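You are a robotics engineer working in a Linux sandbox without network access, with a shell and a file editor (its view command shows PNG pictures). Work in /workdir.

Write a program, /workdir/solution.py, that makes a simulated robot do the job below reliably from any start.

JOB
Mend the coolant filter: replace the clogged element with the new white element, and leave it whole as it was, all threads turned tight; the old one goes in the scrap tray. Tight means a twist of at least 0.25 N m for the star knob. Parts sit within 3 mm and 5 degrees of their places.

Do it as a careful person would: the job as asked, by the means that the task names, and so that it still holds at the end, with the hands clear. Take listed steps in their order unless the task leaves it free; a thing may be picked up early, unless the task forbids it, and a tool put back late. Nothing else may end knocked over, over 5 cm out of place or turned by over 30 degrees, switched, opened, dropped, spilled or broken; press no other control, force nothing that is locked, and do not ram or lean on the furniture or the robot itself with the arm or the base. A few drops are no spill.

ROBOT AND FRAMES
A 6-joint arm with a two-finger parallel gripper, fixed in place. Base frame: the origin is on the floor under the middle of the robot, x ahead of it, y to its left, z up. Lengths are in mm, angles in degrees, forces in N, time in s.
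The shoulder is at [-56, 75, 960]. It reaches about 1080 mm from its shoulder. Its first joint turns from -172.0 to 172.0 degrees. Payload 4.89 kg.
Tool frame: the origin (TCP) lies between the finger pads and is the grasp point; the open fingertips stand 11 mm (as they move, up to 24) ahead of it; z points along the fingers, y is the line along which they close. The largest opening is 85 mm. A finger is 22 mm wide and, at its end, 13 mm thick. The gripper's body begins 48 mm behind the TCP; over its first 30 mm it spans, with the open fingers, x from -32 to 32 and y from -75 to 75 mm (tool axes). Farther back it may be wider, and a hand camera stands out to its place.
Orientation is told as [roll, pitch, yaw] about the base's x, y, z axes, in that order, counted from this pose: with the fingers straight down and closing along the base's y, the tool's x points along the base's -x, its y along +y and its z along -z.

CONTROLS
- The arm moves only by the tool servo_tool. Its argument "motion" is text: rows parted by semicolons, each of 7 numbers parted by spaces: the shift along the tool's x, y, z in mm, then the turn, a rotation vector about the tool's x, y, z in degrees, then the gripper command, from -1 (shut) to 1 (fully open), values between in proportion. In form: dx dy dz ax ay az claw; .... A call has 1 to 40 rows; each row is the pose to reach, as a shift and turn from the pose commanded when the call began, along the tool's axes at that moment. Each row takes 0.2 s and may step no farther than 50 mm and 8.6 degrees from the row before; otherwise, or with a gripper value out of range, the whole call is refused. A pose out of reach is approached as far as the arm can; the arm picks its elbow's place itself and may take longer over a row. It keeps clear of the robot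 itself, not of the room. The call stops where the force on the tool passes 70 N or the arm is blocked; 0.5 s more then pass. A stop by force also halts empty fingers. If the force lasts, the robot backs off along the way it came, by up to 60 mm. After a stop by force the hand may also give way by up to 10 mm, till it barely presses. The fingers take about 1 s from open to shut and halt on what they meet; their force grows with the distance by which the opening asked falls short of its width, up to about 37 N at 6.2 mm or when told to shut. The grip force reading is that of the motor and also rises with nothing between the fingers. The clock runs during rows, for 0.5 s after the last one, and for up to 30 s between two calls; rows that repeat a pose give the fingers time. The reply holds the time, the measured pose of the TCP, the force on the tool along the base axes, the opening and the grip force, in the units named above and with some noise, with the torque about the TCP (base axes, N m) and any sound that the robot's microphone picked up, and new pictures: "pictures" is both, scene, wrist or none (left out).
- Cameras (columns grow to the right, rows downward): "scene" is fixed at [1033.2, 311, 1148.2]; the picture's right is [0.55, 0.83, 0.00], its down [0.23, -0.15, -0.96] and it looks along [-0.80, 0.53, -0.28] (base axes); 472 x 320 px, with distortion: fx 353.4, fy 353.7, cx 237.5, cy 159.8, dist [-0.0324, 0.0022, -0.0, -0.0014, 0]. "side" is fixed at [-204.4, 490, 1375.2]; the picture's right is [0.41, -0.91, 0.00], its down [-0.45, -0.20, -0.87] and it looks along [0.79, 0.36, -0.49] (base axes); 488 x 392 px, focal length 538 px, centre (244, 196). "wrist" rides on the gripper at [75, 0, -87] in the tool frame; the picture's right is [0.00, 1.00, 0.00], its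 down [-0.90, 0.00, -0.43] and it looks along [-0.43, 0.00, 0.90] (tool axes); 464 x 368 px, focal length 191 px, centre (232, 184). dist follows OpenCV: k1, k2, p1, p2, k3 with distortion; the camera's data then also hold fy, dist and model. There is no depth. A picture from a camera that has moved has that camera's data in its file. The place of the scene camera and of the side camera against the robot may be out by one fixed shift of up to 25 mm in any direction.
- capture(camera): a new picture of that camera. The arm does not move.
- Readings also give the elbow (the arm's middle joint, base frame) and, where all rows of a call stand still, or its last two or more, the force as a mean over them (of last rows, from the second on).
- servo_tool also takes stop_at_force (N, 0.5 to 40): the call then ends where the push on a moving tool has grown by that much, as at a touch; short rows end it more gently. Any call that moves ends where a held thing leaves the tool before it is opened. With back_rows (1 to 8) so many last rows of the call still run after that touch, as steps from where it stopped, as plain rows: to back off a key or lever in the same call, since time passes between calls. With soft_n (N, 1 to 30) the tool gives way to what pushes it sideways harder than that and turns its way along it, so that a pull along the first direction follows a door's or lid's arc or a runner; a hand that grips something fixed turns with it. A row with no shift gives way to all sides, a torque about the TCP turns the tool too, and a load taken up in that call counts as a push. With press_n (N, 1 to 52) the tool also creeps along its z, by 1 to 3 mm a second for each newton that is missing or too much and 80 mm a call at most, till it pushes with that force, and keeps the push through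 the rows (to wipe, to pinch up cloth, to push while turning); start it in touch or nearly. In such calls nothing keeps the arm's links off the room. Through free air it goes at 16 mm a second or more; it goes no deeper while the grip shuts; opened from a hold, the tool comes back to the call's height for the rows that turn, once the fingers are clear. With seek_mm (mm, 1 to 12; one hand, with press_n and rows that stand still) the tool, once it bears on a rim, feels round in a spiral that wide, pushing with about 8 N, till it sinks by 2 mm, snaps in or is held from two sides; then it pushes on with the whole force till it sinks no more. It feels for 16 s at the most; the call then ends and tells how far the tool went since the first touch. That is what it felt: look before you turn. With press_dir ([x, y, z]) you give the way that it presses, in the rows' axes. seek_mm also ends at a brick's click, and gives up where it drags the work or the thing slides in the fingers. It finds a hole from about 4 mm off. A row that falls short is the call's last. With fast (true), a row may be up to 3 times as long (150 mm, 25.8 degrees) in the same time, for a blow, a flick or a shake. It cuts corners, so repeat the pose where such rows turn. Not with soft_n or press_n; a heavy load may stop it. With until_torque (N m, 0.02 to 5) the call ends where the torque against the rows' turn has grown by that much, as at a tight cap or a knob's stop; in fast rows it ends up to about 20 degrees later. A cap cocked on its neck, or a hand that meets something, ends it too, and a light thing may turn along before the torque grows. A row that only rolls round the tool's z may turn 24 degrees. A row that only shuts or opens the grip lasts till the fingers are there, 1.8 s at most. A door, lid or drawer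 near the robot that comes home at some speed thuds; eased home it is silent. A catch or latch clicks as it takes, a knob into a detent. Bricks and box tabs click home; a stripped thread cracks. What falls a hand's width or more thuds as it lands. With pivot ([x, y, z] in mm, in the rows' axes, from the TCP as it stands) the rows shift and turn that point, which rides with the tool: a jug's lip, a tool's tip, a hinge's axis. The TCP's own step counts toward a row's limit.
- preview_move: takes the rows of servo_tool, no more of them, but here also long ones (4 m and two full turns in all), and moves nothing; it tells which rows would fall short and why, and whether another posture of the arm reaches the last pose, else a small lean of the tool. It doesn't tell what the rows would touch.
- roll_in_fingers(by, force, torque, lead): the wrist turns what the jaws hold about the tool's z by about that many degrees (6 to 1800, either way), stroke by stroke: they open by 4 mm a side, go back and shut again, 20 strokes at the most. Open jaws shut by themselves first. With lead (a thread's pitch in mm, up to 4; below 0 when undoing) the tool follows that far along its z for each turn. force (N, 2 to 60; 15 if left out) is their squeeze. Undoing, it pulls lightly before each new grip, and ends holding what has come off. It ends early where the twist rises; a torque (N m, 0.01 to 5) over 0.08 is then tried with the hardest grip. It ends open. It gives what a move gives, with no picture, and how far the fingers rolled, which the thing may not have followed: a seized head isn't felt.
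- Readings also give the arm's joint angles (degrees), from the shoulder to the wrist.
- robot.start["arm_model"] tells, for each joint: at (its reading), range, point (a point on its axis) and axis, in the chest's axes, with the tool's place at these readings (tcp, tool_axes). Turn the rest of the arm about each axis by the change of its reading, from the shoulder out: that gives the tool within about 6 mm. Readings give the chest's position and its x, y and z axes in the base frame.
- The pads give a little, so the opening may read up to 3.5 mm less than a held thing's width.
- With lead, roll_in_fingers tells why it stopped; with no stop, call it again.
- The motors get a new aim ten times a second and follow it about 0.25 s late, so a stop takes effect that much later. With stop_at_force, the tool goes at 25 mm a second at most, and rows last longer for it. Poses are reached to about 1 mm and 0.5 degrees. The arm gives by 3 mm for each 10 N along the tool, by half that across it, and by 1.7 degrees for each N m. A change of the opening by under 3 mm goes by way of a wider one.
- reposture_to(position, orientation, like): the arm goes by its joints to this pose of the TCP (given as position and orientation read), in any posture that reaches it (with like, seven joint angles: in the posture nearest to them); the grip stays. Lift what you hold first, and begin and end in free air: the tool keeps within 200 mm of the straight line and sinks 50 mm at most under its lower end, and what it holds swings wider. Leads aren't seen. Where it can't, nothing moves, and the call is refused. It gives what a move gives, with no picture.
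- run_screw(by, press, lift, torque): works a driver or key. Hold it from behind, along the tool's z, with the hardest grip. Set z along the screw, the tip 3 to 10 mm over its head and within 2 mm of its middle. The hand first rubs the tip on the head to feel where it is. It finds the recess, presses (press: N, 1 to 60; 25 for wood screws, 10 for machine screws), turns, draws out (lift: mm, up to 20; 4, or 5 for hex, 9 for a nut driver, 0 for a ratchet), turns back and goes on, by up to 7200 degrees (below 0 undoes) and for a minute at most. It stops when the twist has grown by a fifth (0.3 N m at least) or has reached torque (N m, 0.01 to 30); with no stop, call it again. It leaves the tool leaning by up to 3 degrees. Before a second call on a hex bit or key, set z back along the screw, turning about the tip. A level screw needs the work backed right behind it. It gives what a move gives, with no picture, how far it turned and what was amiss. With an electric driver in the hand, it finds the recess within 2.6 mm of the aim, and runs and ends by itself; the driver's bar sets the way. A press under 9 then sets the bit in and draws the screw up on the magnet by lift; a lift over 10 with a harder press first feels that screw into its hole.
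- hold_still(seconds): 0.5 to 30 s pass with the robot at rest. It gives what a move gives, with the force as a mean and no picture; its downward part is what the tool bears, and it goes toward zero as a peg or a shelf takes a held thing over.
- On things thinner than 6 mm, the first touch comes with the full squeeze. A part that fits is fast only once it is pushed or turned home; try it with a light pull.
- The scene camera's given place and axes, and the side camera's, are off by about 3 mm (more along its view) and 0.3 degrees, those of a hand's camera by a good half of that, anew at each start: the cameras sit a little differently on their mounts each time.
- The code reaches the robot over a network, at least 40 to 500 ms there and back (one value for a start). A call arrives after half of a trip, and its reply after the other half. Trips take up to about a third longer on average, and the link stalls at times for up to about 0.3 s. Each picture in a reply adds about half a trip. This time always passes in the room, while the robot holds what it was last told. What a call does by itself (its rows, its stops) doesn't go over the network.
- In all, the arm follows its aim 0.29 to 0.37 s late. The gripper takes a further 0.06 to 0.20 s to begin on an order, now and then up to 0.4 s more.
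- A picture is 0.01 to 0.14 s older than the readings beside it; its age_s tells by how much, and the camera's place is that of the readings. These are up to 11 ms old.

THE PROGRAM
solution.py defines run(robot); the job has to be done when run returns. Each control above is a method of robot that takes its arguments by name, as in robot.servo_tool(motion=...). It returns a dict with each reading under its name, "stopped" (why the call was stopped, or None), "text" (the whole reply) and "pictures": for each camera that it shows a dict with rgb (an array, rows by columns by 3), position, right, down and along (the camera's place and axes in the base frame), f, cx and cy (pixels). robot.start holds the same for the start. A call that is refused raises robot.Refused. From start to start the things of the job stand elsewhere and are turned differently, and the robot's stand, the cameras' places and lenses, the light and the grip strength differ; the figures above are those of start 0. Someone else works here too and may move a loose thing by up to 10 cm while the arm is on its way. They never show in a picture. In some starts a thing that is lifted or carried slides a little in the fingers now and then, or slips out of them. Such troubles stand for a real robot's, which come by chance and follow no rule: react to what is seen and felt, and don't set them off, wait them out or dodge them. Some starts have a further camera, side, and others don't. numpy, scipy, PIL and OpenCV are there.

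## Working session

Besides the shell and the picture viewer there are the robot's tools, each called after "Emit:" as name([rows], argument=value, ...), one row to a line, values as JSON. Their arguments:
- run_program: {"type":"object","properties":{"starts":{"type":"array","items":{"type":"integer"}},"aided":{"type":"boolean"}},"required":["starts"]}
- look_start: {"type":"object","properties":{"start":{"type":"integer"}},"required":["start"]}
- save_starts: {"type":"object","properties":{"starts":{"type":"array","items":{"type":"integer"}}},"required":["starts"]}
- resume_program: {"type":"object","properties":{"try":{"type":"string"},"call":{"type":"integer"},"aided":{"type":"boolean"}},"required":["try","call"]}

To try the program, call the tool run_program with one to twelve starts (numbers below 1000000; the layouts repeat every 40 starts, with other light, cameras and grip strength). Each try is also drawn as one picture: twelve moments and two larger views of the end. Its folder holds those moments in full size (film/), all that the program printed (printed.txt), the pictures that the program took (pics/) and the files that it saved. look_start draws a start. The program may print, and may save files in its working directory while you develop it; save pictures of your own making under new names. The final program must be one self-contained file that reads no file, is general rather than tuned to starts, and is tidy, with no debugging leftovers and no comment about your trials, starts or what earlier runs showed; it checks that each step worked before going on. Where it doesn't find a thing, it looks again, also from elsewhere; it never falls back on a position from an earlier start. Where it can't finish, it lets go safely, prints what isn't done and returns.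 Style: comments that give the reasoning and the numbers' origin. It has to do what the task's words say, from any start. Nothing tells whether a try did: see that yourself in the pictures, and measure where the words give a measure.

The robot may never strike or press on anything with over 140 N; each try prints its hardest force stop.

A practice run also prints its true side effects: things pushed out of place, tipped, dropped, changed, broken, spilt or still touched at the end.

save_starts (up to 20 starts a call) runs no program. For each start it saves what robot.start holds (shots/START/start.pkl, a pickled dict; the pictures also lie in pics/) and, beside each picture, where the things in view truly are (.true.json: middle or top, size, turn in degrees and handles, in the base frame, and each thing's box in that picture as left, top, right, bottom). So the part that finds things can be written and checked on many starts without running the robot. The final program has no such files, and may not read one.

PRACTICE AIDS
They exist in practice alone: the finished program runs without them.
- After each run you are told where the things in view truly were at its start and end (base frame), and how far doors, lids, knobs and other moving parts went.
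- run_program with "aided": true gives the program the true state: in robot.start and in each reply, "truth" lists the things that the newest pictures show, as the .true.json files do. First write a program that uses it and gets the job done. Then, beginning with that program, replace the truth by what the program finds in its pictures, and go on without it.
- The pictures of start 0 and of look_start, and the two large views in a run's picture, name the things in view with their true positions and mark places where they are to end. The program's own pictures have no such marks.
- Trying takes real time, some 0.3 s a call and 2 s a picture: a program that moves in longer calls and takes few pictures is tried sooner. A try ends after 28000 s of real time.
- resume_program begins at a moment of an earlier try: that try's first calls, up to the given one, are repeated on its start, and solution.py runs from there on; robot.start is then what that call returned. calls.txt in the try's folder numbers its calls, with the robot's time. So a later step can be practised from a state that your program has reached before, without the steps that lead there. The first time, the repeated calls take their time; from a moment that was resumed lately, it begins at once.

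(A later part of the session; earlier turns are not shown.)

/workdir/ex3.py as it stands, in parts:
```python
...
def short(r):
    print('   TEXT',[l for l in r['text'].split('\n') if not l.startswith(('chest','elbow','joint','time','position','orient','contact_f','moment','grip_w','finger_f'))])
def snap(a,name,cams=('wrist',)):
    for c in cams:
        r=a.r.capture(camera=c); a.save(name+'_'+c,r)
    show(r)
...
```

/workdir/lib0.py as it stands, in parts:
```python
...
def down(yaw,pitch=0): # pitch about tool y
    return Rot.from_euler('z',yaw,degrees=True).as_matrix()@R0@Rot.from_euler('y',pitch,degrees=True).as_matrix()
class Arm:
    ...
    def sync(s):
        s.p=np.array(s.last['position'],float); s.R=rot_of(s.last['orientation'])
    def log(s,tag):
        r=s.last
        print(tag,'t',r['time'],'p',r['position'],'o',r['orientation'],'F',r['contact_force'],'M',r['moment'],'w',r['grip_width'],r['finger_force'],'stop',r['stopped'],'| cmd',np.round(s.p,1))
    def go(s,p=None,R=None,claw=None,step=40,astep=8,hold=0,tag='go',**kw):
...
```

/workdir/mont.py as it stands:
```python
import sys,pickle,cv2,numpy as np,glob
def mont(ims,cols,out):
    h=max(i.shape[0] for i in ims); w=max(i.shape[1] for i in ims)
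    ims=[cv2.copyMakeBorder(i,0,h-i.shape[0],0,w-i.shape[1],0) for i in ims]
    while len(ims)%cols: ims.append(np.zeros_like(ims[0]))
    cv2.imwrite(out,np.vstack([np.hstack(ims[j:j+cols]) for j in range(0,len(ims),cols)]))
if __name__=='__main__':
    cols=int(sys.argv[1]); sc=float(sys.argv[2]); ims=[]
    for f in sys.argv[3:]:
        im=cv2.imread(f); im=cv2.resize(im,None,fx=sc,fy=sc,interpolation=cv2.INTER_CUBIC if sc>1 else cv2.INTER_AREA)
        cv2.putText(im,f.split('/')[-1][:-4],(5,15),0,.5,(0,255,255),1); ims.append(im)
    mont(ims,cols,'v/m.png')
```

Emit:
resume_program(try="runs/004_start1", call=10, aided=true)

```text
start 1: the program ran to its end; ended at 260 s after 40 calls; force stops 0; side effects: none; picture: runs/005_start1/film.png
truly, at the start (base frame, mm): white element middle [366.0, 851.0, 776.0], turned -62.0 degrees; filter canister middle [380.0, 695.0, 827.0], turned 0.0 degrees; star knob middle [380.0, 695.0, 887.0], turned 0.0 degrees; filter scrap tray top [550.0, 705.0, 744.0], turned 0.0 degrees
truly, at the end (base frame, mm): white element middle [366.0, 851.0, 776.0], turned -62.0 degrees; filter canister middle [240.0, 744.0, 787.0], turned 0.0 degrees; star knob middle [240.0, 656.0, 753.0], turned 179.0 degrees; clogged element middle [380.0, 695.0, 822.0], turned 0.0 degrees; filter scrap tray top [550.0, 705.0, 744.0], turned 0.0 degrees; yellow-ringed collet middle [465.0, 895.0, 760.0], turned -2.0 degrees; red-ringed collet middle [225.0, 835.0, 760.0], turned -2.0 degrees; scrap tray middle [550.0, 705.0, 755.0], turned 0.0 degrees; filter leaflet middle [436.0, 1074.0, 873.0], turned -8.0 degrees; black tube plug middle [109.0, 841.0, 747.0], turned 0.0 degrees; black air tube middle [90.0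, 707.0, 743.0]; black tube plug middle [71.0, 841.0, 747.0], turned 0.0 degrees; green tube plug middle [37.0, 841.0, 747.0], turned 0.0 degrees; green air tube middle [18.0, 712.0, 743.0]; green tube plug middle [-1.0, 841.0, 747.0], turned 0.0 degrees
he row's line, as far along as the tool got"]
     white element [366.0, 851.0, 776.0] [40.0, 40.0, 72.0] -62.0 0
     filter canister [239.0, 744.0, 787.0] [56.0, 56.0, 94.0] 0.0 0
     star knob [240.0, 656.0, 753.0] [42.0, 38.0, 26.0] 179.0 0
     clogged element [380.0, 695.0, 822.0] [40.0, 40.0, 72.0] 0.0 0
go t 252.6 p [239.5, 743.8, 820.1] o [0.0, -0.1, 90.1] F [-0.5, -0.2, 0.4] M [0.04, 0.01, 0.05] w 85.1 0.0 stop None | cmd [239.5 743.8 819.9]
go t 254.1 p [239.7, 745.9, 950.1] o [-0.1, -0.1, 90.1] F [0.3, 0.1, -0.2] M [-0.02, -0.01, -0.04] w 85.1 0.0 stop None | cmd [240. 745. 950.]
     white element [366.0, 851.0, 776.0] [40.0, 40.0, 72.0] -62.0 0
     filter canister [240.0, 744.0, 787.0] [56.0, 56.0, 94.0] 0.0 0
     star knob [240.0, 656.0, 753.0] [42.0, 38.0, 26.0] 179.0 0
     clogged element [380.0, 695.0, 822.0] [40.0, 40.0, 72.0] 0.0 0
go t 255.9 p [380.0, 696.0, 951.5] o [0.1, -0.1, 90.1] F [0.0, -0.3, -0.1] M [0.01, -0.01, -0.02] w 85.1 0.0 stop None | cmd [380. 695. 950.]
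     white element [366.0, 851.0, 776.0] [40.0, 40.0, 72.0] -62.0 0
     filter canister [240.0, 744.0, 787.0] [56.0, 56.0, 94.0] 0.0 0
     star knob [240.0, 656.0, 753.0] [42.0, 38.0, 26.0] 179.0 0
     clogged element [380.0, 695.0, 822.0] [40.0, 40.0, 72.0] 0.0 0
go t 257.4 p [380.3, 636.5, 920.9] o [0.0, -0.2, 90.2] F [0.5, 0.3, 0.1] M [0.02, 0.03, 0.0] w 85.1 0.1 stop None | cmd [380. 635. 920.]
     white element [366.0, 851.0, 776.0] [40.0, 40.0, 72.0] -62.0 0
     filter canister [240.0, 744.0, 787.0] [56.0, 56.0, 94.0] 0.0 0
     star knob [240.0, 656.0, 753.0] [42.0, 38.0, 26.0] 179.0 0
     clogged element [380.0, 695.0, 822.0] [40.0, 40.0, 72.0] 0.0 0
go t 258.8 p [381.1, 695.5, 919.7] o [0.0, 0.1, 90.1] F [-0.2, 0.4, 0.1] M [-0.01, 0.02, 0.02] w 85.1 0.0 stop None | cmd [380. 695. 920.]
     white element [366.0, 851.0, 776.0] [40.0, 40.0, 72.0] -62.0 0
     filter canister [240.0, 744.0, 787.0] [56.0, 56.0, 94.0] 0.0 0
     star knob [240.0, 656.0, 753.0] [42.0, 38.0, 26.0] 179.0 0
     clogged element [380.0, 695.0, 822.0] [40.0, 40.0, 72.0] 0.0 0
go t 260.1 p [380.3, 755.7, 919.9] o [0.0, 0.1, 90.1] F [-1.2, -0.3, 0.0] M [-0.03, -0.01, -0.02] w 85.1 0.1 stop None | cmd [380. 755. 920.]
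     white element [366.0, 851.0, 776.0] [40.0, 40.0, 72.0] -62.0 0
     filter canister [240.0, 744.0, 787.0] [56.0, 56.0, 94.0] 0.0 0
     star knob [240.0, 656.0, 753.0] [42.0, 38.0, 26.0] 179.0 0
     clogged element [380.0, 695.0, 822.0] [40.0, 40.0, 72.0] 0.0 0
```

```bash
cd /workdir; grep -v -e "white element" runs/005_start1/printed.txt | awk '!s[$0]++' | cut -c1-400 | head -36; cat > pk.py <<'E'
import sys,pickle,cv2,numpy as np
from mont import mont
cols=int(sys.argv[1]); sc=float(sys.argv[2]); ims=[]
for f in sys.argv[3:]:
    r=pickle.load(open(f,'rb'))
    for c,p in r['pictures'].items():
        im=cv2.resize(p['rgb'][...,::-1],None,fx=sc,fy=sc,interpolation=cv2.INTER_CUBIC if sc>1 else cv2.INTER_AREA)
        cv2.putText(im,f.split('/')[-1][:-4],(5,15),0,.5,(0,255,255),1); ims.append(im)
mont(ims,cols,'v/m.png')
E
python3 pk.py 4 1 runs/005_start1/*wrist.pkl
```

```text
go t 218.2 p [380.1, 695.3, 950.1] o [0.0, -0.1, -150.0] F [0.5, -0.6, 0.3] M [0.0, 0.0, -0.01] w 42.5 35.6 stop None | cmd [380. 695. 950.]
   TEXT ['mean force: [-0.25, -0.35, -0.07]']
go t 220.9 p [380.2, 695.2, 950.1] o [0.0, -0.1, 130.3] F [0.7, -0.4, -0.5] M [-0.01, 0.03, 0.02] w 42.5 35.8 stop None | cmd [380. 695. 950.]
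go t 223.5 p [380.2, 695.2, 950.4] o [-0.1, -0.1, 90.1] F [0.0, -0.6, -0.6] M [-0.02, -0.04, -0.04] w 42.5 36.4 stop None | cmd [380. 695. 950.]
   TEXT ['mean force: [0.0, 0.0, -0.23]']
     filter canister [380.0, 695.0, 827.0] [56.0, 56.0, 94.0] 0.0 0
     star knob [380.0, 696.0, 934.0] [42.0, 38.0, 26.0] 179.0 1
go t 225.4 p [240.6, 655.4, 950.7] o [-0.1, -0.1, 90.1] F [0.0, -0.3, -0.6] M [-0.01, -0.01, 0.02] w 42.5 36.0 stop None | cmd [240. 655. 950.]
go t 227.0 p [240.1, 655.3, 789.8] o [-0.1, -0.1, 90.1] F [0.4, 0.0, -1.4] M [0.01, -0.02, -0.02] w 42.5 35.5 stop None | cmd [240. 655. 790.]
go t 228.9 p [240.5, 656.0, 769.8] o [0.0, -0.1, 90.1] F [0.4, 0.0, 1.4] M [0.0, 0.02, -0.01] w 42.5 35.7 stop stopped in row 1: the force on the tool changed by as much as was asked; the commanded pose now lies on the row's line, as far along as the tool got | cmd [240.5 656.  769.8]
   TEXT ["stopped in row 1: the force on the tool changed by as much as was asked; the commanded pose now lies on the row's line, as far along as the tool got"]
     star knob [240.0, 656.0, 753.0] [42.0, 38.0, 26.0] 179.0 1
go t 230.6 p [240.4, 655.9, 769.8] o [0.0, -0.1, 90.1] F [-1.0, 0.2, -0.1] M [0.03, -0.01, 0.04] w 59.5 0.1 stop None | cmd [240.5 656.  769.8]
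go t 232.0 p [240.1, 653.6, 850.6] o [-0.1, -0.1, 90.1] F [0.3, -0.2, -0.1] M [0.03, 0.01, 0.01] w 59.5 0.2 stop None | cmd [240. 655. 850.]
     star knob [240.0, 656.0, 753.0] [42.0, 38.0, 26.0] 179.0 0
go t 233.5 p [239.5, 653.4, 950.5] o [-0.1, -0.1, 90.1] F [-0.8, 0.0, -0.7] M [-0.01, 0.01, 0.0] w 85.3 0.1 stop None | cmd [240. 655. 950.]
go t 235.1 p [380.5, 693.9, 950.2] o [0.1, 0.0, 90.1] F [0.3, -0.1, 0.1] M [0.06, 0.0, -0.03] w 85.3 0.1 stop None | cmd [380. 695. 950.]
go t 237.2 p [379.8, 694.8, 859.8] o [0.0, -0.1, 90.1] F [0.6, 1.2, -0.5] M [-0.04, 0.0, -0.01] w 85.3 0.0 stop None | cmd [380. 695. 860.]
go t 239.7 p [379.9, 694.8, 860.0] o [0.0, -0.1, 90.1] F [0.0, -0.4, 0.4] M [-0.04, -0.01, 0.03] w 56.1 35.0 stop None | cmd [380. 695. 860.]
go t 242.2 p [379.7, 694.5, 879.9] o [0.0, -0.1, 90.1] F [0.1, 0.4, -1.6] M [-0.01, -0.02, 0.01] w 56.1 35.1 stop None | cmd [380. 695. 880.]
   TEXT ['mean force: [-0.09, 0.32, -1.96]']
go t 245.8 p [379.3, 694.2, 990.5] o [0.0, -0.1, 90.1] F [0.0, 0.0, -2.9] M [0.0, 0.01, 0.0] w 56.1 35.3 stop None | cmd [380. 695. 990.]
   TEXT ['mean force: [-0.15, -0.37, -1.92]']
     filter canister [379.0, 694.0, 957.0] [56.0, 56.0, 94.0] 0.0 0
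     clogged element [380.0, 695.0, 822.0] [40.0, 40.0, 72.0] 0.0 0
go t 247.7 p [240.1, 743.6, 990.6] o [-0.1, -0.1, 90.2] F [-0.5, 0.3, -2.0] M [-0.01, -0.03, 0.0] w 56.1 35.3 stop None | cmd [240. 745. 990.]
go t 249.3 p [239.6, 743.5, 835.3] o [-0.1, -0.1, 90.1] F [-0.2, 0.8, -2.9] M [0.03, -0.01, 0.01] w 56.1 35.1 stop None | cmd [240. 745. 835.]
go t 251.0 p [239.5, 743.8, 819.9] o [0.0, -0.1, 90.1] F [-0.2, 0.4, -2.7] M [-0.01, 0.01, -0.01] w 56.1 35.6 stop stopped in row 1: the force on the tool changed by as much as was asked; the commanded pose now lies on the row's line, as far along as the tool got | cmd [239.5 743.8 819.9]
     filter canister [239.0, 744.0, 787.0] [56.0, 56.0, 94.0] 0.0 0
go t 252.6 p [239.5, 743.8, 820.1] o [0.0, -0.1, 90.1] F [-0.5, -0.2, 0.4] M [0.04, 0.01, 0.05] w 85.1 0.0 stop None | cmd [239.5 743.8 819.9]
go t 254.1 p [239.7, 745.9, 950.1] o [-0.1, -0.1, 90.1] F [0.3, 0.1, -0.2] M [-0.02, -0.01, -0.04] w 85.1 0.0 stop None | cmd [240. 745. 950.]
     filter canister [240.0, 744.0, 787.0] [56.0, 56.0, 94.0] 0.0 0
go t 255.9 p [380.0, 696.0, 951.5] o [0.1, -0.1, 90.1] F [0.0, -0.3, -0.1] M [0.01, -0.01, -0.02] w 85.1 0.0 stop None | cmd [380. 695. 950.]
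go t 257.4 p [380.3, 636.5, 920.9] o [0.0, -0.2, 90.2] F [0.5, 0.3, 0.1] M [0.02, 0.03, 0.0] w 85.1 0.1 stop None | cmd [380. 635. 920.]
go t 258.8 p [381.1, 695.5, 919.7] o [0.0, 0.1, 90.1] F [-0.2, 0.4, 0.1] M [-0.01, 0.02, 0.02] w 85.1 0.0 stop None | cmd [380. 695. 920.]
go t 260.1 p [380.3, 755.7, 919.9] o [0.0, 0.1, 90.1] F [-1.2, -0.3, 0.0] M [-0.03, -0.01, -0.02] w 85.1 0.1 stop None | cmd [380. 755. 920.]
```

View /workdir/v/m.png

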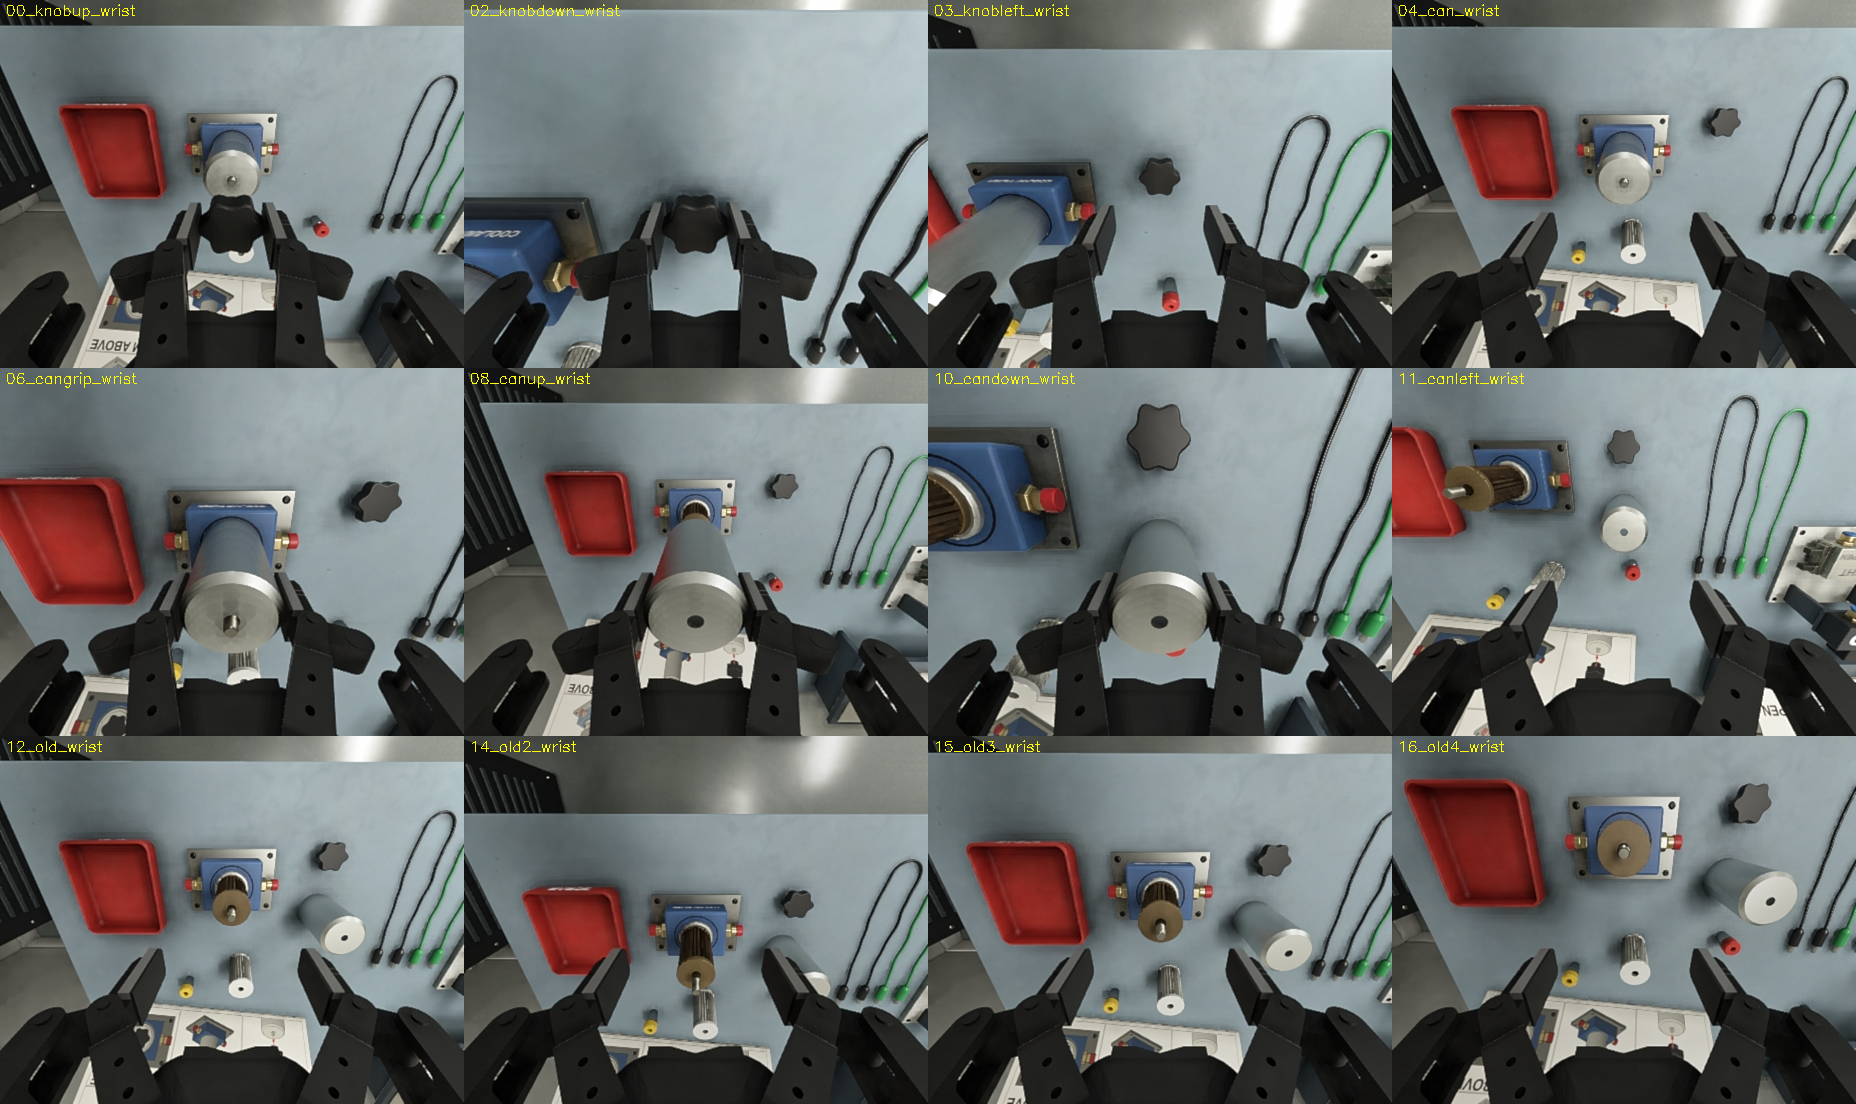

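```bash
cd /workdir; sed -i '/^def run/,$d' ex3.py; cp ex3.py exh.py; cat > ex4.py <<'E'
def run(robot):
    a=Arm(robot) ; a.claw=1
    F=np.array([380,695,0.]); K=F+[-140,-39,0]; C=F+[-140,49,0]; W=np.array([366,851,0.])
    a.go(F+[0,0,920],down(90)); a.go(F+[0,0,848],claw=.5,hold=2); a.go(claw=-1); snap(a,'oldgrip')
    a.go(F+[0,0,960],step=10,hold=3); short(a.last); snap(a,'oldup')
    a.go(F+[170,10,960]); a.go(F+[170,10,820]); a.go(F+[170,10,790],stop_at_force=4); short(a.last); snap(a,'olddown')
    a.go(claw=.5); a.go(F+[170,10,950]);
    a.go(F+[0,0,950],claw=1); snap(a,'rod',('wrist','scene'))
    a.go(F+[0,-60,900]); snap(a,'rod2')
    a.go(F+[0,0,950]); a.go(W+[0,0,950]); a.go(W+[0,0,850]); snap(a,'white')
    a.go(W+[0,0,802],claw=.5,hold=2); a.go(claw=-1); snap(a,'whitegrip')
    a.go(W+[0,0,960],hold=3); short(a.last); a.go(F+[0,0,960],hold=2); snap(a,'whiteabove',('wrist','scene'))
    a.go(F+[0,0,930],stop_at_force=5); short(a.last);snap(a,'white1')
    a.go(F+[0,0,840],stop_at_force=6); short(a.last);snap(a,'white2')
    a.go(claw=.5); a.go([*a.p[:2],960],claw=.5); snap(a,'whitein')
    a.go(C+[0,0,960],claw=1); a.go(C+[0,0,820],hold=2); a.go(claw=-1); a.go(C+[0,0,990]);a.go(F+[0,0,990],hold=2);snap(a,'canabove')
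    a.go(F+[0,0,850],stop_at_force=6); short(a.last);snap(a,'can2')
    a.go(claw=1); a.go([*a.p[:2],960]); snap(a,'canin')
    a.go(K+[0,0,960],down(120)); a.go(K+[0,0,769],claw=.4,hold=2); a.go(claw=-1); a.go(K+[0,0,930]); a.go(F+[0,0,930],hold=2);snap(a,'knobabove')
    a.go(F+[0,0,900],stop_at_force=4); short(a.last);snap(a,'knobon')
E
cat lib0.py exh.py ex4.py > solution.py
```

```text
(no output)
```

Emit:
resume_program(try="runs/005_start1", call=40, aided=true)

```text
start 1: the program ran to its end; ended at 330 s after 54 calls; force stops 0; side effects: filter knob is still touched; picture: runs/006_start1/film.png
truly, at the start (base frame, mm): white element middle [366.0, 851.0, 776.0], turned -62.0 degrees; filter canister middle [380.0, 695.0, 827.0], turned 0.0 degrees; star knob middle [380.0, 695.0, 887.0], turned 0.0 degrees; filter scrap tray top [550.0, 705.0, 744.0], turned 0.0 degrees
truly, at the end (base frame, mm): white element middle [381.0, 695.0, 822.0], turned -63.0 degrees; filter canister middle [381.0, 695.0, 827.0], turned -1.0 degrees; star knob middle [380.0, 695.0, 894.0], turned -180.0 degrees; clogged element middle [550.0, 705.0, 780.0], turned 0.0 degrees; filter scrap tray top [551.0, 705.0, 744.0], turned 0.0 degrees; scrap tray middle [551.0, 705.0, 755.0], turned 0.0 degrees; red-ringed collet middle [225.0, 835.0, 760.0], turned -2.0 degrees; yellow-ringed collet middle [465.0, 895.0, 760.0], turned -2.0 degrees; black air tube middle [90.0, 707.0, 743.0]; filter leaflet middle [436.0, 1074.0, 873.0], turned -8.0 degrees; green air tube middle [18.0, 712.0, 743.0]; green tube plug middle [37.0, 841.0, 747.0], turned 0.0 degrees; green tube plug middle [-1.0, 841.0, 747.0], turned 0.0 degrees
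0, 695.0, 822.0] [40.0, 40.0, 72.0] -63.0 0
     filter canister [379.0, 696.0, 837.0] [56.0, 56.0, 94.0] 0.0 0
     star knob [240.0, 656.0, 753.0] [42.0, 38.0, 26.0] 180.0 0
     clogged element [550.0, 705.0, 780.0] [40.0, 40.0, 72.0] 0.0 0
go t 317.0 p [379.4, 694.7, 869.9] o [0.0, -0.1, 90.3] F [0.5, 0.6, -0.9] M [-0.01, 0.0, 0.03] w 85.1 0.0 stop None | cmd [379.3 694.6 869.8]
go t 318.4 p [379.5, 694.9, 959.6] o [0.0, -0.2, 90.3] F [0.5, -0.2, 0.4] M [0.02, -0.01, -0.03] w 85.1 0.1 stop None | cmd [379.3 694.6 960. ]
     white element [381.0, 695.0, 822.0] [40.0, 40.0, 72.0] -63.0 0
     filter canister [381.0, 695.0, 827.0] [56.0, 56.0, 94.0] -1.0 0
     star knob [240.0, 656.0, 753.0] [42.0, 38.0, 26.0] 180.0 0
     clogged element [550.0, 705.0, 780.0] [40.0, 40.0, 72.0] 0.0 0
go t 320.1 p [240.4, 656.2, 960.7] o [-0.4, -0.3, 120.1] F [0.1, -0.2, 0.1] M [0.04, 0.01, -0.01] w 85.1 0.0 stop None | cmd [240. 656. 960.]
go t 322.3 p [241.0, 655.8, 768.2] o [0.0, -0.1, 120.1] F [-0.1, 0.6, -0.3] M [-0.02, 0.0, 0.03] w 59.5 0.1 stop None | cmd [240. 656. 769.]
go t 323.9 p [241.0, 655.8, 768.3] o [0.0, -0.1, 120.1] F [0.3, 0.1, -0.3] M [0.02, -0.01, 0.0] w 37.9 36.1 stop None | cmd [240. 656. 769.]
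go t 325.7 p [241.5, 656.4, 930.6] o [0.0, -0.1, 120.1] F [0.0, -0.1, -0.2] M [-0.01, 0.04, -0.02] w 37.9 36.0 stop None | cmd [240. 656. 930.]
go t 327.7 p [380.4, 696.5, 930.0] o [0.0, -0.1, 120.1] F [0.0, -0.3, -0.2] M [-0.01, 0.0, -0.01] w 37.9 36.2 stop None | cmd [380. 695. 930.]
     white element [381.0, 695.0, 822.0] [40.0, 40.0, 72.0] -63.0 0
     filter canister [381.0, 695.0, 827.0] [56.0, 56.0, 94.0] -1.0 0
     star knob [380.0, 697.0, 915.0] [42.0, 38.0, 26.0] -180.0 0
     clogged element [550.0, 705.0, 780.0] [40.0, 40.0, 72.0] 0.0 0
go t 329.9 p [380.3, 694.8, 908.6] o [0.1, 0.0, 120.0] F [-1.5, -2.6, 0.6] M [-0.07, 0.0, -0.01] w 37.6 35.5 stop stopped in row 1: the force on the tool changed by as much as was asked; the commanded pose now lies on the row's line, as far along as the tool got | cmd [380.3 694.8 908.6]
   TEXT ["stopped in row 1: the force on the tool changed by as much as was asked; the commanded pose now lies on the row's line, as far along as the tool got"]
     white element [381.0, 695.0, 822.0] [40.0, 40.0, 72.0] -63.0 0
     filter canister [381.0, 695.0, 827.0] [56.0, 56.0, 94.0] -1.0 0
     star knob [380.0, 695.0, 894.0] [42.0, 38.0, 26.0] -180.0 0
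     clogged element [550.0, 705.0, 780.0] [40.0, 40.0, 72.0] 0.0 0
```

```bash
cd /workdir; grep -v TEXT.*stopped runs/006_start1/printed.txt | awk '!s[$0]++' | sed 's/stopped in row.*|/STOP |/' | cut -c1-200 | head -52;python3 pk.py 4 1 runs/006_start1/{00,02,03,05,07,08,10,11,12,13,14,16,17}*wrist.pkl; ls runs/006_start1
```

```text
go t 256.6 p [380.0, 696.2, 921.0] o [0.0, 0.0, 90.3] F [-0.8, 0.5, -0.6] M [0.03, -0.01, -0.02] w 85.0 0.0 stop None | cmd [380. 695. 920.]
go t 259.1 p [381.7, 695.4, 848.9] o [0.0, 0.0, 90.3] F [-0.3, -0.8, 0.0] M [-0.01, -0.01, 0.03] w 64.5 0.0 stop None | cmd [380. 695. 848.]
go t 260.7 p [381.4, 695.6, 849.0] o [0.1, 0.0, 90.3] F [0.0, 0.6, -1.0] M [0.0, 0.01, 0.01] w 39.9 35.2 stop None | cmd [380. 695. 848.]
     white element [366.0, 851.0, 776.0] [40.0, 40.0, 72.0] -62.0 0
     filter canister [240.0, 744.0, 787.0] [56.0, 56.0, 94.0] 0.0 0
     star knob [240.0, 656.0, 753.0] [42.0, 38.0, 26.0] 180.0 0
     clogged element [381.0, 695.0, 822.0] [40.0, 40.0, 72.0] 0.0 0
go t 264.7 p [380.8, 694.4, 960.2] o [0.1, 0.0, 90.3] F [0.1, -0.1, -0.5] M [0.0, 0.02, 0.02] w 39.9 36.1 stop None | cmd [380. 695. 960.]
   TEXT ['mean force: [-0.13, -0.13, -0.58]']
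     clogged element [381.0, 694.0, 933.0] [40.0, 40.0, 72.0] 0.0 0
go t 266.7 p [551.4, 704.5, 959.3] o [0.1, 0.0, 90.3] F [-0.1, -0.2, -0.9] M [0.01, 0.03, 0.02] w 39.9 36.0 stop None | cmd [550. 705. 960.]
go t 268.3 p [549.8, 705.1, 819.5] o [0.0, 0.0, 90.3] F [0.8, 0.0, -0.8] M [0.01, -0.04, 0.01] w 39.9 35.9 stop None | cmd [550. 705. 820.]
go t 269.9 p [550.4, 705.2, 807.0] o [0.0, 0.0, 90.3] F [-0.1, 0.8, 1.4] M [0.02, 0.03, -0.01] w 39.9 36.1 stop STOP | cmd [550.4 705.2 807. ]
     clogged element [550.0, 705.0, 780.0] [40.0, 40.0, 72.0] 0.0 0
go t 271.6 p [550.4, 705.1, 807.0] o [0.0, 0.0, 90.3] F [-1.0, 0.9, 0.6] M [0.01, 0.0, -0.03] w 64.1 0.0 stop None | cmd [550.4 705.2 807. ]
go t 273.2 p [549.7, 705.8, 950.8] o [0.0, -0.1, 90.3] F [0.0, -0.8, 0.0] M [0.01, 0.0, 0.01] w 64.1 0.1 stop None | cmd [550. 705. 950.]
go t 275.0 p [380.6, 695.5, 950.5] o [-0.1, -0.1, 90.3] F [0.3, -0.1, 0.0] M [0.01, -0.02, 0.0] w 85.2 0.1 stop None | cmd [380. 695. 950.]
go t 276.5 p [380.1, 635.4, 901.0] o [0.0, -0.1, 90.3] F [-0.5, -0.2, 0.5] M [0.05, -0.02, 0.01] w 85.2 0.1 stop None | cmd [380. 635. 900.]
go t 277.9 p [380.0, 695.2, 949.4] o [0.0, 0.1, 90.3] F [0.2, 0.0, -0.3] M [0.02, 0.02, 0.02] w 85.2 0.0 stop None | cmd [380. 695. 950.]
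go t 279.7 p [366.5, 840.1, 949.7] o [-0.1, -0.2, 90.3] F [0.1, 0.4, 0.3] M [-0.01, 0.05, -0.01] w 85.2 0.0 stop None | cmd [366. 851. 950.]
go t 281.1 p [366.9, 840.3, 850.8] o [0.1, 0.0, 90.3] F [0.0, 0.1, -1.0] M [-0.02, -0.04, -0.01] w 85.2 0.0 stop None | cmd [366. 851. 850.]
go t 282.8 p [366.7, 840.7, 802.0] o [0.0, 0.0, 90.3] F [-0.1, -0.2, -0.4] M [-0.01, 0.01, 0.0] w 64.0 0.1 stop None | cmd [366. 851. 802.]
go t 284.4 p [366.7, 840.7, 802.3] o [0.0, -0.1, 90.3] F [0.9, -0.2, 0.9] M [0.01, -0.05, -0.01] w 39.8 35.3 stop None | cmd [366. 851. 802.]
     white element [367.0, 851.0, 776.0] [40.0, 40.0, 72.0] -63.0 0
go t 286.9 p [366.5, 839.1, 959.3] o [-0.2, -0.5, 90.3] F [-0.7, -0.4, -0.1] M [0.01, 0.02, -0.01] w 39.8 36.2 stop None | cmd [366. 851. 960.]
   TEXT ['mean force: [-0.47, -0.49, 0.25]']
go t 288.9 p [380.8, 683.4, 958.7] o [0.0, -0.1, 90.3] F [-0.6, 1.1, -0.3] M [-0.02, -0.02, 0.01] w 39.8 36.0 stop None | cmd [380. 695. 960.]
     white element [381.0, 694.0, 933.0] [40.0, 40.0, 72.0] -63.0 0
go t 291.2 p [380.8, 683.6, 929.1] o [0.0, -0.1, 90.3] F [0.1, 0.2, -0.1] M [0.01, 0.01, 0.0] w 39.8 35.8 stop None | cmd [380. 695. 930.]
   TEXT []
     white element [381.0, 694.0, 903.0] [40.0, 40.0, 72.0] -63.0 0
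go t 295.8 p [380.9, 684.0, 848.1] o [0.0, -0.2, 90.3] F [-0.2, 1.6, 0.4] M [0.05, 0.0, -0.01] w 39.8 35.8 stop STOP | cmd [380.9 684.  848.1]
     white element [381.0, 695.0, 822.0] [40.0, 40.0, 72.0] -63.0 0
go t 297.4 p [380.8, 684.0, 848.1] o [0.0, -0.1, 90.2] F [0.8, 0.0, 0.4] M [0.01, -0.03, 0.0] w 64.1 0.1 stop None | cmd [380.9 684.  848.1]
go t 298.8 p [381.6, 684.0, 960.6] o [0.0, -0.2, 90.2] F [-0.2, -0.2, 0.4] M [0.0, -0.01, 0.02] w 64.1 0.1 stop None | cmd [380.9 684.  960. ]
go t 300.5 p [240.2, 744.3, 960.5] o [-0.1, -0.1, 90.3] F [-0.5, -1.1, -0.5] M [0.01, -0.03, 0.0] w 85.0 0.1 stop None | cmd [240. 744. 960.]
go t 302.5 p [240.4, 743.0, 820.0] o [0.0, -0.1, 90.2] F [-0.6, -0.5, -0.4] M [-0.01, -0.01, 0.0] w 85.0 0.1 stop None | cmd [240. 744. 820.]
go t 305.4 p [240.3, 743.0, 820.2] o [-0.1, -0.2, 90.3] F [-0.3, -0.3, -0.5] M [-0.01, -0.02, -0.02] w 55.9 35.3 stop None | cmd [240. 744. 820.]
go t 307.2 p [239.4, 744.6, 990.6] o [0.0, -0.1, 90.2] F [0.1, 0.6, -1.5] M [-0.02, -0.02, -0.02] w 55.9 35.2 stop None | cmd [240. 744. 990.]
go t 309.1 p [380.4, 695.3, 990.1] o [0.0, -0.1, 90.3] F [-0.6, -0.6, -2.5] M [0.0, -0.02, 0.0] w 55.9 35.0 stop None | cmd [380. 695. 990.]
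     filter canister [380.0, 696.0, 957.0] [56.0, 56.0, 94.0] 0.0 0
go t 315.2 p [379.3, 694.6, 869.8] o [0.0, -0.1, 90.3] F [0.2, 0.1, -1.9] M [-0.01, -0.05, -0.02] w 55.9 34.6 stop STOP | cmd [379.3 694.6 869.8]
     filter canister [379.0, 696.0, 837.0] [56.0, 56.0, 94.0] 0.0 0
go t 317.0 p [379.4, 694.7, 869.9] o [0.0, -0.1, 90.3] F [0.5, 0.6, -0.9] M [-0.01, 0.0, 0.03] w 85.1 0.0 stop None | cmd [379.3 694.6 869.8]
go t 318.4 p [379.5, 694.9, 959.6] o [0.0, -0.2, 90.3] F [0.5, -0.2, 0.4] M [0.02, -0.01, -0.03] w 85.1 0.1 stop None | cmd [379.3 694.6 960. ]
     filter canister [381.0, 695.0, 827.0] [56.0, 56.0, 94.0] -1.0 0
go t 320.1 p [240.4, 656.2, 960.7] o [-0.4, -0.3, 120.1] F [0.1, -0.2, 0.1] M [0.04, 0.01, -0.01] w 85.1 0.0 stop None | cmd [240. 656. 960.]
go t 322.3 p [241.0, 655.8, 768.2] o [0.0, -0.1, 120.1] F [-0.1, 0.6, -0.3] M [-0.02, 0.0, 0.03] w 59.5 0.1 stop None | cmd [240. 656. 769.]
go t 323.9 p [241.0, 655.8, 768.3] o [0.0, -0.1, 120.1] F [0.3, 0.1, -0.3] M [0.02, -0.01, 0.0] w 37.9 36.1 stop None | cmd [240. 656. 769.]
go t 325.7 p [241.5, 656.4, 930.6] o [0.0, -0.1, 120.1] F [0.0, -0.1, -0.2] M [-0.01, 0.04, -0.02] w 37.9 36.0 stop None | cmd [240. 656. 930.]
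go t 327.7 p [380.4, 696.5, 930.0] o [0.0, -0.1, 120.1] F [0.0, -0.3, -0.2] M [-0.01, 0.0, -0.01] w 37.9 36.2 stop None | cmd [380. 695. 930.]
     star knob [380.0, 697.0, 915.0] [42.0, 38.0, 26.0] -180.0 0
00_oldgrip_wrist.pkl
01_oldup_wrist.pkl
02_olddown_wrist.pkl
03_rod_wrist.pkl
04_rod_scene.pkl
05_rod2_wrist.pkl
06_white_wrist.pkl
07_whitegrip_wrist.pkl
08_whiteabove_wrist.pkl
09_whiteabove_scene.pkl
10_white1_wrist.pkl
11_white2_wrist.pkl
12_whitein_wrist.pkl
13_canabove_wrist.pkl
14_can2_wrist.pkl
15_canin_wrist.pkl
16_knobabove_wrist.pkl
17_knobon_wrist.pkl
calls.txt
film
film.png
pics
printed.txt
solution.py
```

```bash
cd /workdir; python3 pk.py 4 1 runs/006_start1/{00,01,03,05,06,07,08,12,13,14,16,17}*wrist.pkl; cat > ex5.py <<'E'
def run(robot):
    a=Arm(robot) ; a.claw=-1
    a.last=robot.roll_in_fingers(by=1800,force=30,lead=1.25,torque=0.4); a.sync(); a.log('roll'); short(a.last); snap(a,'t1')
    for i in range(2):
        if a.last['stopped']: break
        a.last=robot.roll_in_fingers(by=720,force=30,lead=1.25,torque=0.4); a.sync(); a.log('roll'); short(a.last); snap(a,'t1')
    a.go(claw=-1)
    for i in range(4):
        a.go(R=a.R@Rot.from_euler('z',3,degrees=True).as_matrix(),hold=3,until_torque=0.5); short(a.last)
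    snap(a,'t2')
    a.go(claw=.4); a.go(a.p+[0,0,80]); snap(a,'end')
    print(robot.preview_move(motion='0 0 0 0 0 0 1; 0 0 -400 0 0 0 1'))
E
cat lib0.py exh.py ex5.py > solution.py
```

```text
(no output)
```

View /workdir/v/m.png

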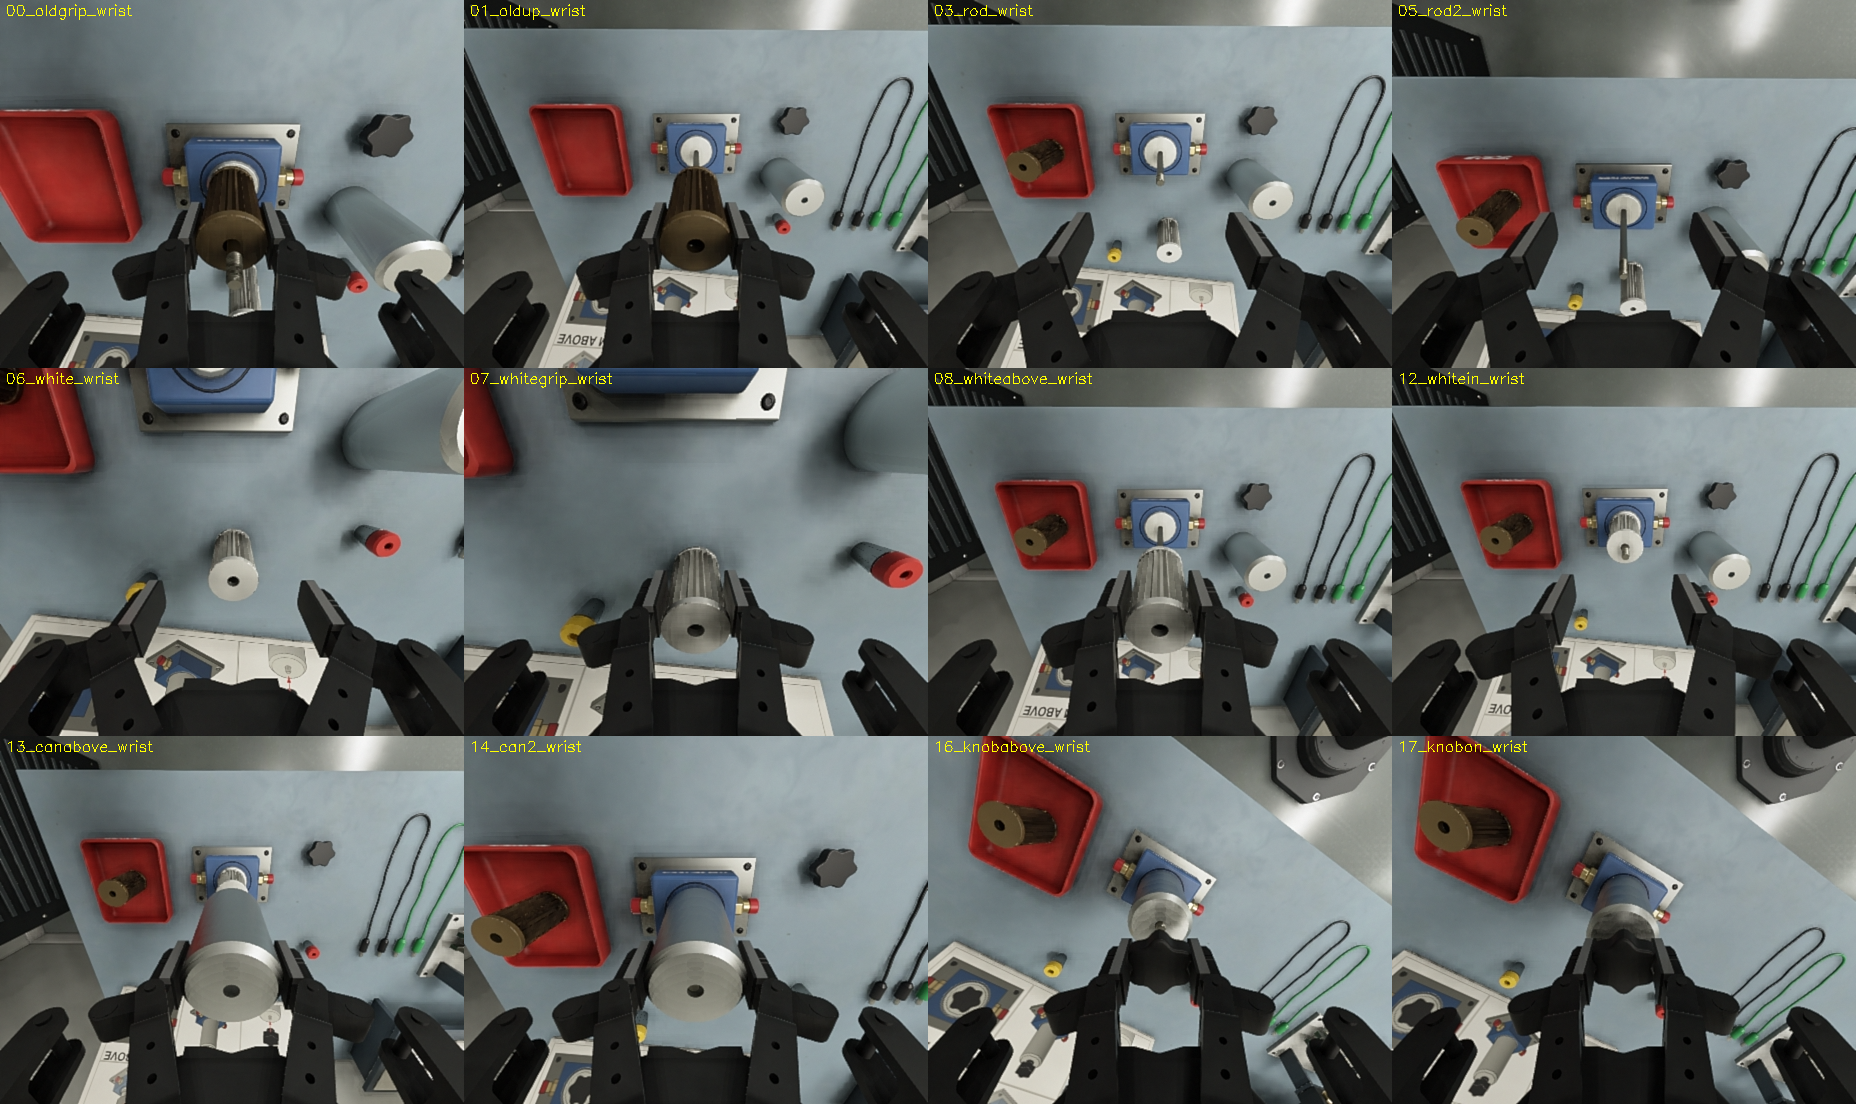

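Emit:
resume_program(try="runs/006_start1", call=54, aided=true)

```text
start 1: the program ran to its end; ended at 290 s after 12 calls; force stops 0; side effects: none; picture: runs/007_start1/film.png
truly, at the start (base frame, mm): white element middle [366.0, 851.0, 776.0], turned -62.0 degrees; filter canister middle [380.0, 695.0, 827.0], turned 0.0 degrees; star knob middle [380.0, 695.0, 887.0], turned 0.0 degrees; filter scrap tray top [550.0, 705.0, 744.0], turned 0.0 degrees
truly, at the end (base frame, mm): white element middle [366.0, 851.0, 776.0], turned -62.0 degrees; filter canister middle [240.0, 744.0, 787.0], turned 0.0 degrees; star knob middle [240.0, 656.0, 753.0], turned 180.0 degrees; clogged element middle [550.0, 705.0, 780.0], turned 0.0 degrees; filter scrap tray top [550.0, 705.0, 744.0], turned 0.0 degrees; scrap tray middle [550.0, 705.0, 755.0], turned 0.0 degrees; red-ringed collet middle [225.0, 835.0, 760.0], turned -2.0 degrees; yellow-ringed collet middle [465.0, 895.0, 760.0], turned -2.0 degrees; black air tube middle [90.0, 707.0, 743.0]; black tube plug middle [109.0, 841.0, 747.0], turned 0.0 degrees; filter leaflet middle [436.0, 1074.0, 873.0], turned -8.0 degrees; black tube plug middle [71.0, 841.0, 747.0], turned 0.0 degrees
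p [381.1, 696.2, 1030.5] o [0.0, -0.1, 78.0] F [-0.7, -0.4, 0.5] M [0.04, -0.01, 0.04] w 59.7 0.0 stop None | cmd [ 380.8  695.4 1030.6]
     white element [366.0, 851.0, 776.0] [40.0, 40.0, 72.0] -62.0 0
     filter canister [240.0, 744.0, 787.0] [56.0, 56.0, 94.0] 0.0 0
     star knob [240.0, 656.0, 753.0] [42.0, 38.0, 26.0] 180.0 0
     clogged element [550.0, 705.0, 780.0] [40.0, 40.0, 72.0] 0.0 0
{'stopped': None, 'text': 'would fall short: row 2 (row 2: joint 3 at its end (1 is at the shoulder); short by 221.0 mm and 0.0 degrees; no clear posture reaches the last pose from here)', 'would fall short': 'row 2 (row 2: joint 3 at its end (1 is at the shoulder); short by 221.0 mm and 0.0 degrees; no clear posture reaches the last pose from here)', 'truth': [{'name': 'white element', 'centre': [366.0, 851.0, 776.0], 'size': [40.0, 40.0, 72.0], 'yaw': -62.0, 'tilt': 0, 'foot_top_z': [740.0, 812.0]}, {'name': 'filter canister', 'centre': [240.0, 744.0, 787.0], 'size': [56.0, 56.0, 94.0], 'yaw': 0.0, 'tilt': 0, 'foot_top_z': [740.0, 834.0]}, {'name': 'star knob', 'centre': [240.0, 656.0, 753.0], 'size': [42.0, 38.0, 26.0], 'yaw': 180.0, 'tilt': 0, 'foot_top_z': [740.0, 766.0]}, {'name': 'clogged element', 'centre': [550.0, 705.0, 780.0], 'size': [40.0, 40.0, 72.0], 'yaw': 0.0, 'tilt': 0, 'foot_top_z': [744.0, 816.0]}, {'name': 'filter scrap tray', 'top': [550.0, 705.0, 744.0], 'size': [112.0, 132.0], 'yaw': 0.0}, {'name': 'scrap tray', 'centre': [550.0, 705.0, 755.0], 'size': [120.0, 140.0, 30.0], 'yaw': 0.0, 'tilt': 0, 'foot_top_z': [740.0, 770.0]}, {'name': 'red-ringed collet', 'centre': [225.0, 835.0, 760.0], 'size': [24.0, 24.0, 40.0], 'yaw': -2.0, 'tilt': 0, 'foot_top_z': [740.0, 780.0]}, {'name': 'yellow-ringed collet', 'centre': [465.0, 895.0, 760.0], 'size': [24.0,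 24.0, 40.0], 'yaw': -2.0, 'tilt': 0, 'foot_top_z': [740.0, 780.0]}, {'name': 'black air tube', 'centre': [90.0, 707.0, 743.0], 'corners': [[104.0, 606.0, 742.0], [109.0, 820.0, 747.0], [71.0, 820.0, 747.0], [76.0, 606.0, 742.0]], 'top_z': 747.0}, {'name': 'black tube plug', 'centre': [109.0, 841.0, 747.0], 'size': [14.0, 14.0, 44.0], 'yaw': 0.0, 'tilt': 90, 'foot_top_z': [740.0, 754.0]}, {'name': 'filter leaflet', 'centre': [436.0, 1074.0, 873.0], 'size': [420.0, 193.0, 265.0], 'yaw': -8.0, 'tilt': 0, 'foot_top_z': [740.0, 1005.0]}, {'name': 'black tube plug', 'centre': [71.0, 841.0, 747.0], 'size': [14.0, 14.0, 44.0], 'yaw': 0.0, 'tilt': 90, 'foot_top_z': [740.0, 754.0]}], 'pictures': {}}
```

```bash
cd /workdir; tail -2 runs/006_start1/calls.txt; sed -i '/preview_move/d' ex5.py; cat lib0.py exh.py ex5.py > solution.py
```

```text
93 329.9 s servo_tool
94 330.0 s capture
```

Emit:
resume_program(try="runs/006_start1", call=93, aided=true)

```text
start 1: the program ran to its end; ended at 495 s after 15 calls; force stops 0; side effects: none; picture: runs/008_start1/film.png
truly, at the start (base frame, mm): white element middle [366.0, 851.0, 776.0], turned -62.0 degrees; filter canister middle [380.0, 695.0, 827.0], turned 0.0 degrees; star knob middle [380.0, 695.0, 887.0], turned 0.0 degrees; filter scrap tray top [550.0, 705.0, 744.0], turned 0.0 degrees
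truly, at the end (base frame, mm): white element middle [380.0, 695.0, 822.0], turned -62.0 degrees; filter canister middle [380.0, 696.0, 827.0], turned 0.0 degrees; star knob middle [380.0, 695.0, 887.0], turned 16.0 degrees; clogged element middle [550.0, 705.0, 780.0], turned 0.0 degrees; filter scrap tray top [550.0, 705.0, 744.0], turned 0.0 degrees; scrap tray middle [550.0, 705.0, 755.0], turned 0.0 degrees; red-ringed collet middle [225.0, 835.0, 760.0], turned -2.0 degrees; yellow-ringed collet middle [465.0, 895.0, 760.0], turned -2.0 degrees; black air tube middle [90.0, 707.0, 743.0]; black tube plug middle [109.0, 841.0, 747.0], turned 0.0 degrees; filter leaflet middle [436.0, 1074.0, 873.0], turned -8.0 degrees; black tube plug middle [71.0, 841.0, 747.0], turned 0.0 degrees; green air tube middle [18.0, 712.0, 743.0]; green tube plug middle [37.0, 841.0, 747.0], turned 0.0 degrees
 487.1 p [380.3, 695.1, 901.0] o [-0.4, -0.5, 18.3] F [-0.7, 0.8, 0.4] M [0.49, 0.27, -0.09] w 38.1 36.3 stop None | cmd [380.3 695.1 900.8]
go t 488.3 p [380.2, 695.1, 900.9] o [-0.3, -0.5, 17.0] F [-0.3, 2.9, 0.2] M [-0.35, -0.3, -0.01] w 37.5 36.0 stop stopped in row 3: the torque grew by the amount asked; the commanded pose is now the measured one | cmd [380.2 695.1 900.9]
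   TEXT ['mean force: [0.68, 0.28, -0.91]', 'stopped in row 3: the torque grew by the amount asked; the commanded pose is now the measured one']
go t 489.3 p [380.2, 695.0, 900.9] o [-0.2, -0.5, 16.1] F [0.6, 2.2, 0.6] M [-0.52, -0.09, -0.15] w 38.1 35.9 stop stopped in row 3: the torque grew by the amount asked; the commanded pose is now the measured one | cmd [380.2 695.  900.9]
   TEXT ['mean force: [-0.62, 0.15, 0.54]', 'stopped in row 3: the torque grew by the amount asked; the commanded pose is now the measured one']
go t 490.4 p [380.2, 695.0, 900.9] o [-0.2, -0.6, 15.5] F [-1.0, -2.4, 2.7] M [-0.21, 0.18, -0.28] w 38.1 35.9 stop stopped in row 3: the torque grew by the amount asked; the commanded pose is now the measured one | cmd [380.2 695.  900.9]
   TEXT ['mean force: [0.52, 0.01, -0.23]', 'stopped in row 3: the torque grew by the amount asked; the commanded pose is now the measured one']
go t 491.5 p [380.2, 695.0, 900.9] o [-0.2, -0.6, 15.0] F [-0.5, -0.8, 1.2] M [-0.33, 0.14, -0.18] w 38.1 35.9 stop stopped in row 3: the torque grew by the amount asked; the commanded pose is now the measured one | cmd [380.2 695.  900.9]
   TEXT ['mean force: [0.59, 0.41, 0.39]', 'stopped in row 3: the torque grew by the amount asked; the commanded pose is now the measured one']
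     white element [380.0, 695.0, 822.0] [40.0, 40.0, 72.0] -62.0 0
     filter canister [380.0, 696.0, 827.0] [56.0, 56.0, 94.0] 0.0 0
     star knob [380.0, 695.0, 887.0] [42.0, 38.0, 26.0] 15.0 0
     clogged element [550.0, 705.0, 780.0] [40.0, 40.0, 72.0] 0.0 0
go t 493.2 p [380.2, 695.0, 900.9] o [-0.2, -0.6, 15.6] F [-0.7, -0.4, -0.5] M [0.04, -0.01, 0.0] w 59.6 0.2 stop None | cmd [380.2 695.  900.9]
go t 494.5 p [380.7, 695.9, 979.9] o [-0.1, -0.6, 15.6] F [0.3, 0.9, 1.0] M [-0.04, 0.0, -0.01] w 59.6 0.0 stop None | cmd [380.2 695.  980.9]
     white element [380.0, 695.0, 822.0] [40.0, 40.0, 72.0] -62.0 0
     filter canister [380.0, 696.0, 827.0] [56.0, 56.0, 94.0] 0.0 0
     star knob [380.0, 695.0, 887.0] [42.0, 38.0, 26.0] 16.0 0
     clogged element [550.0, 705.0, 780.0] [40.0, 40.0, 72.0] 0.0 0
```

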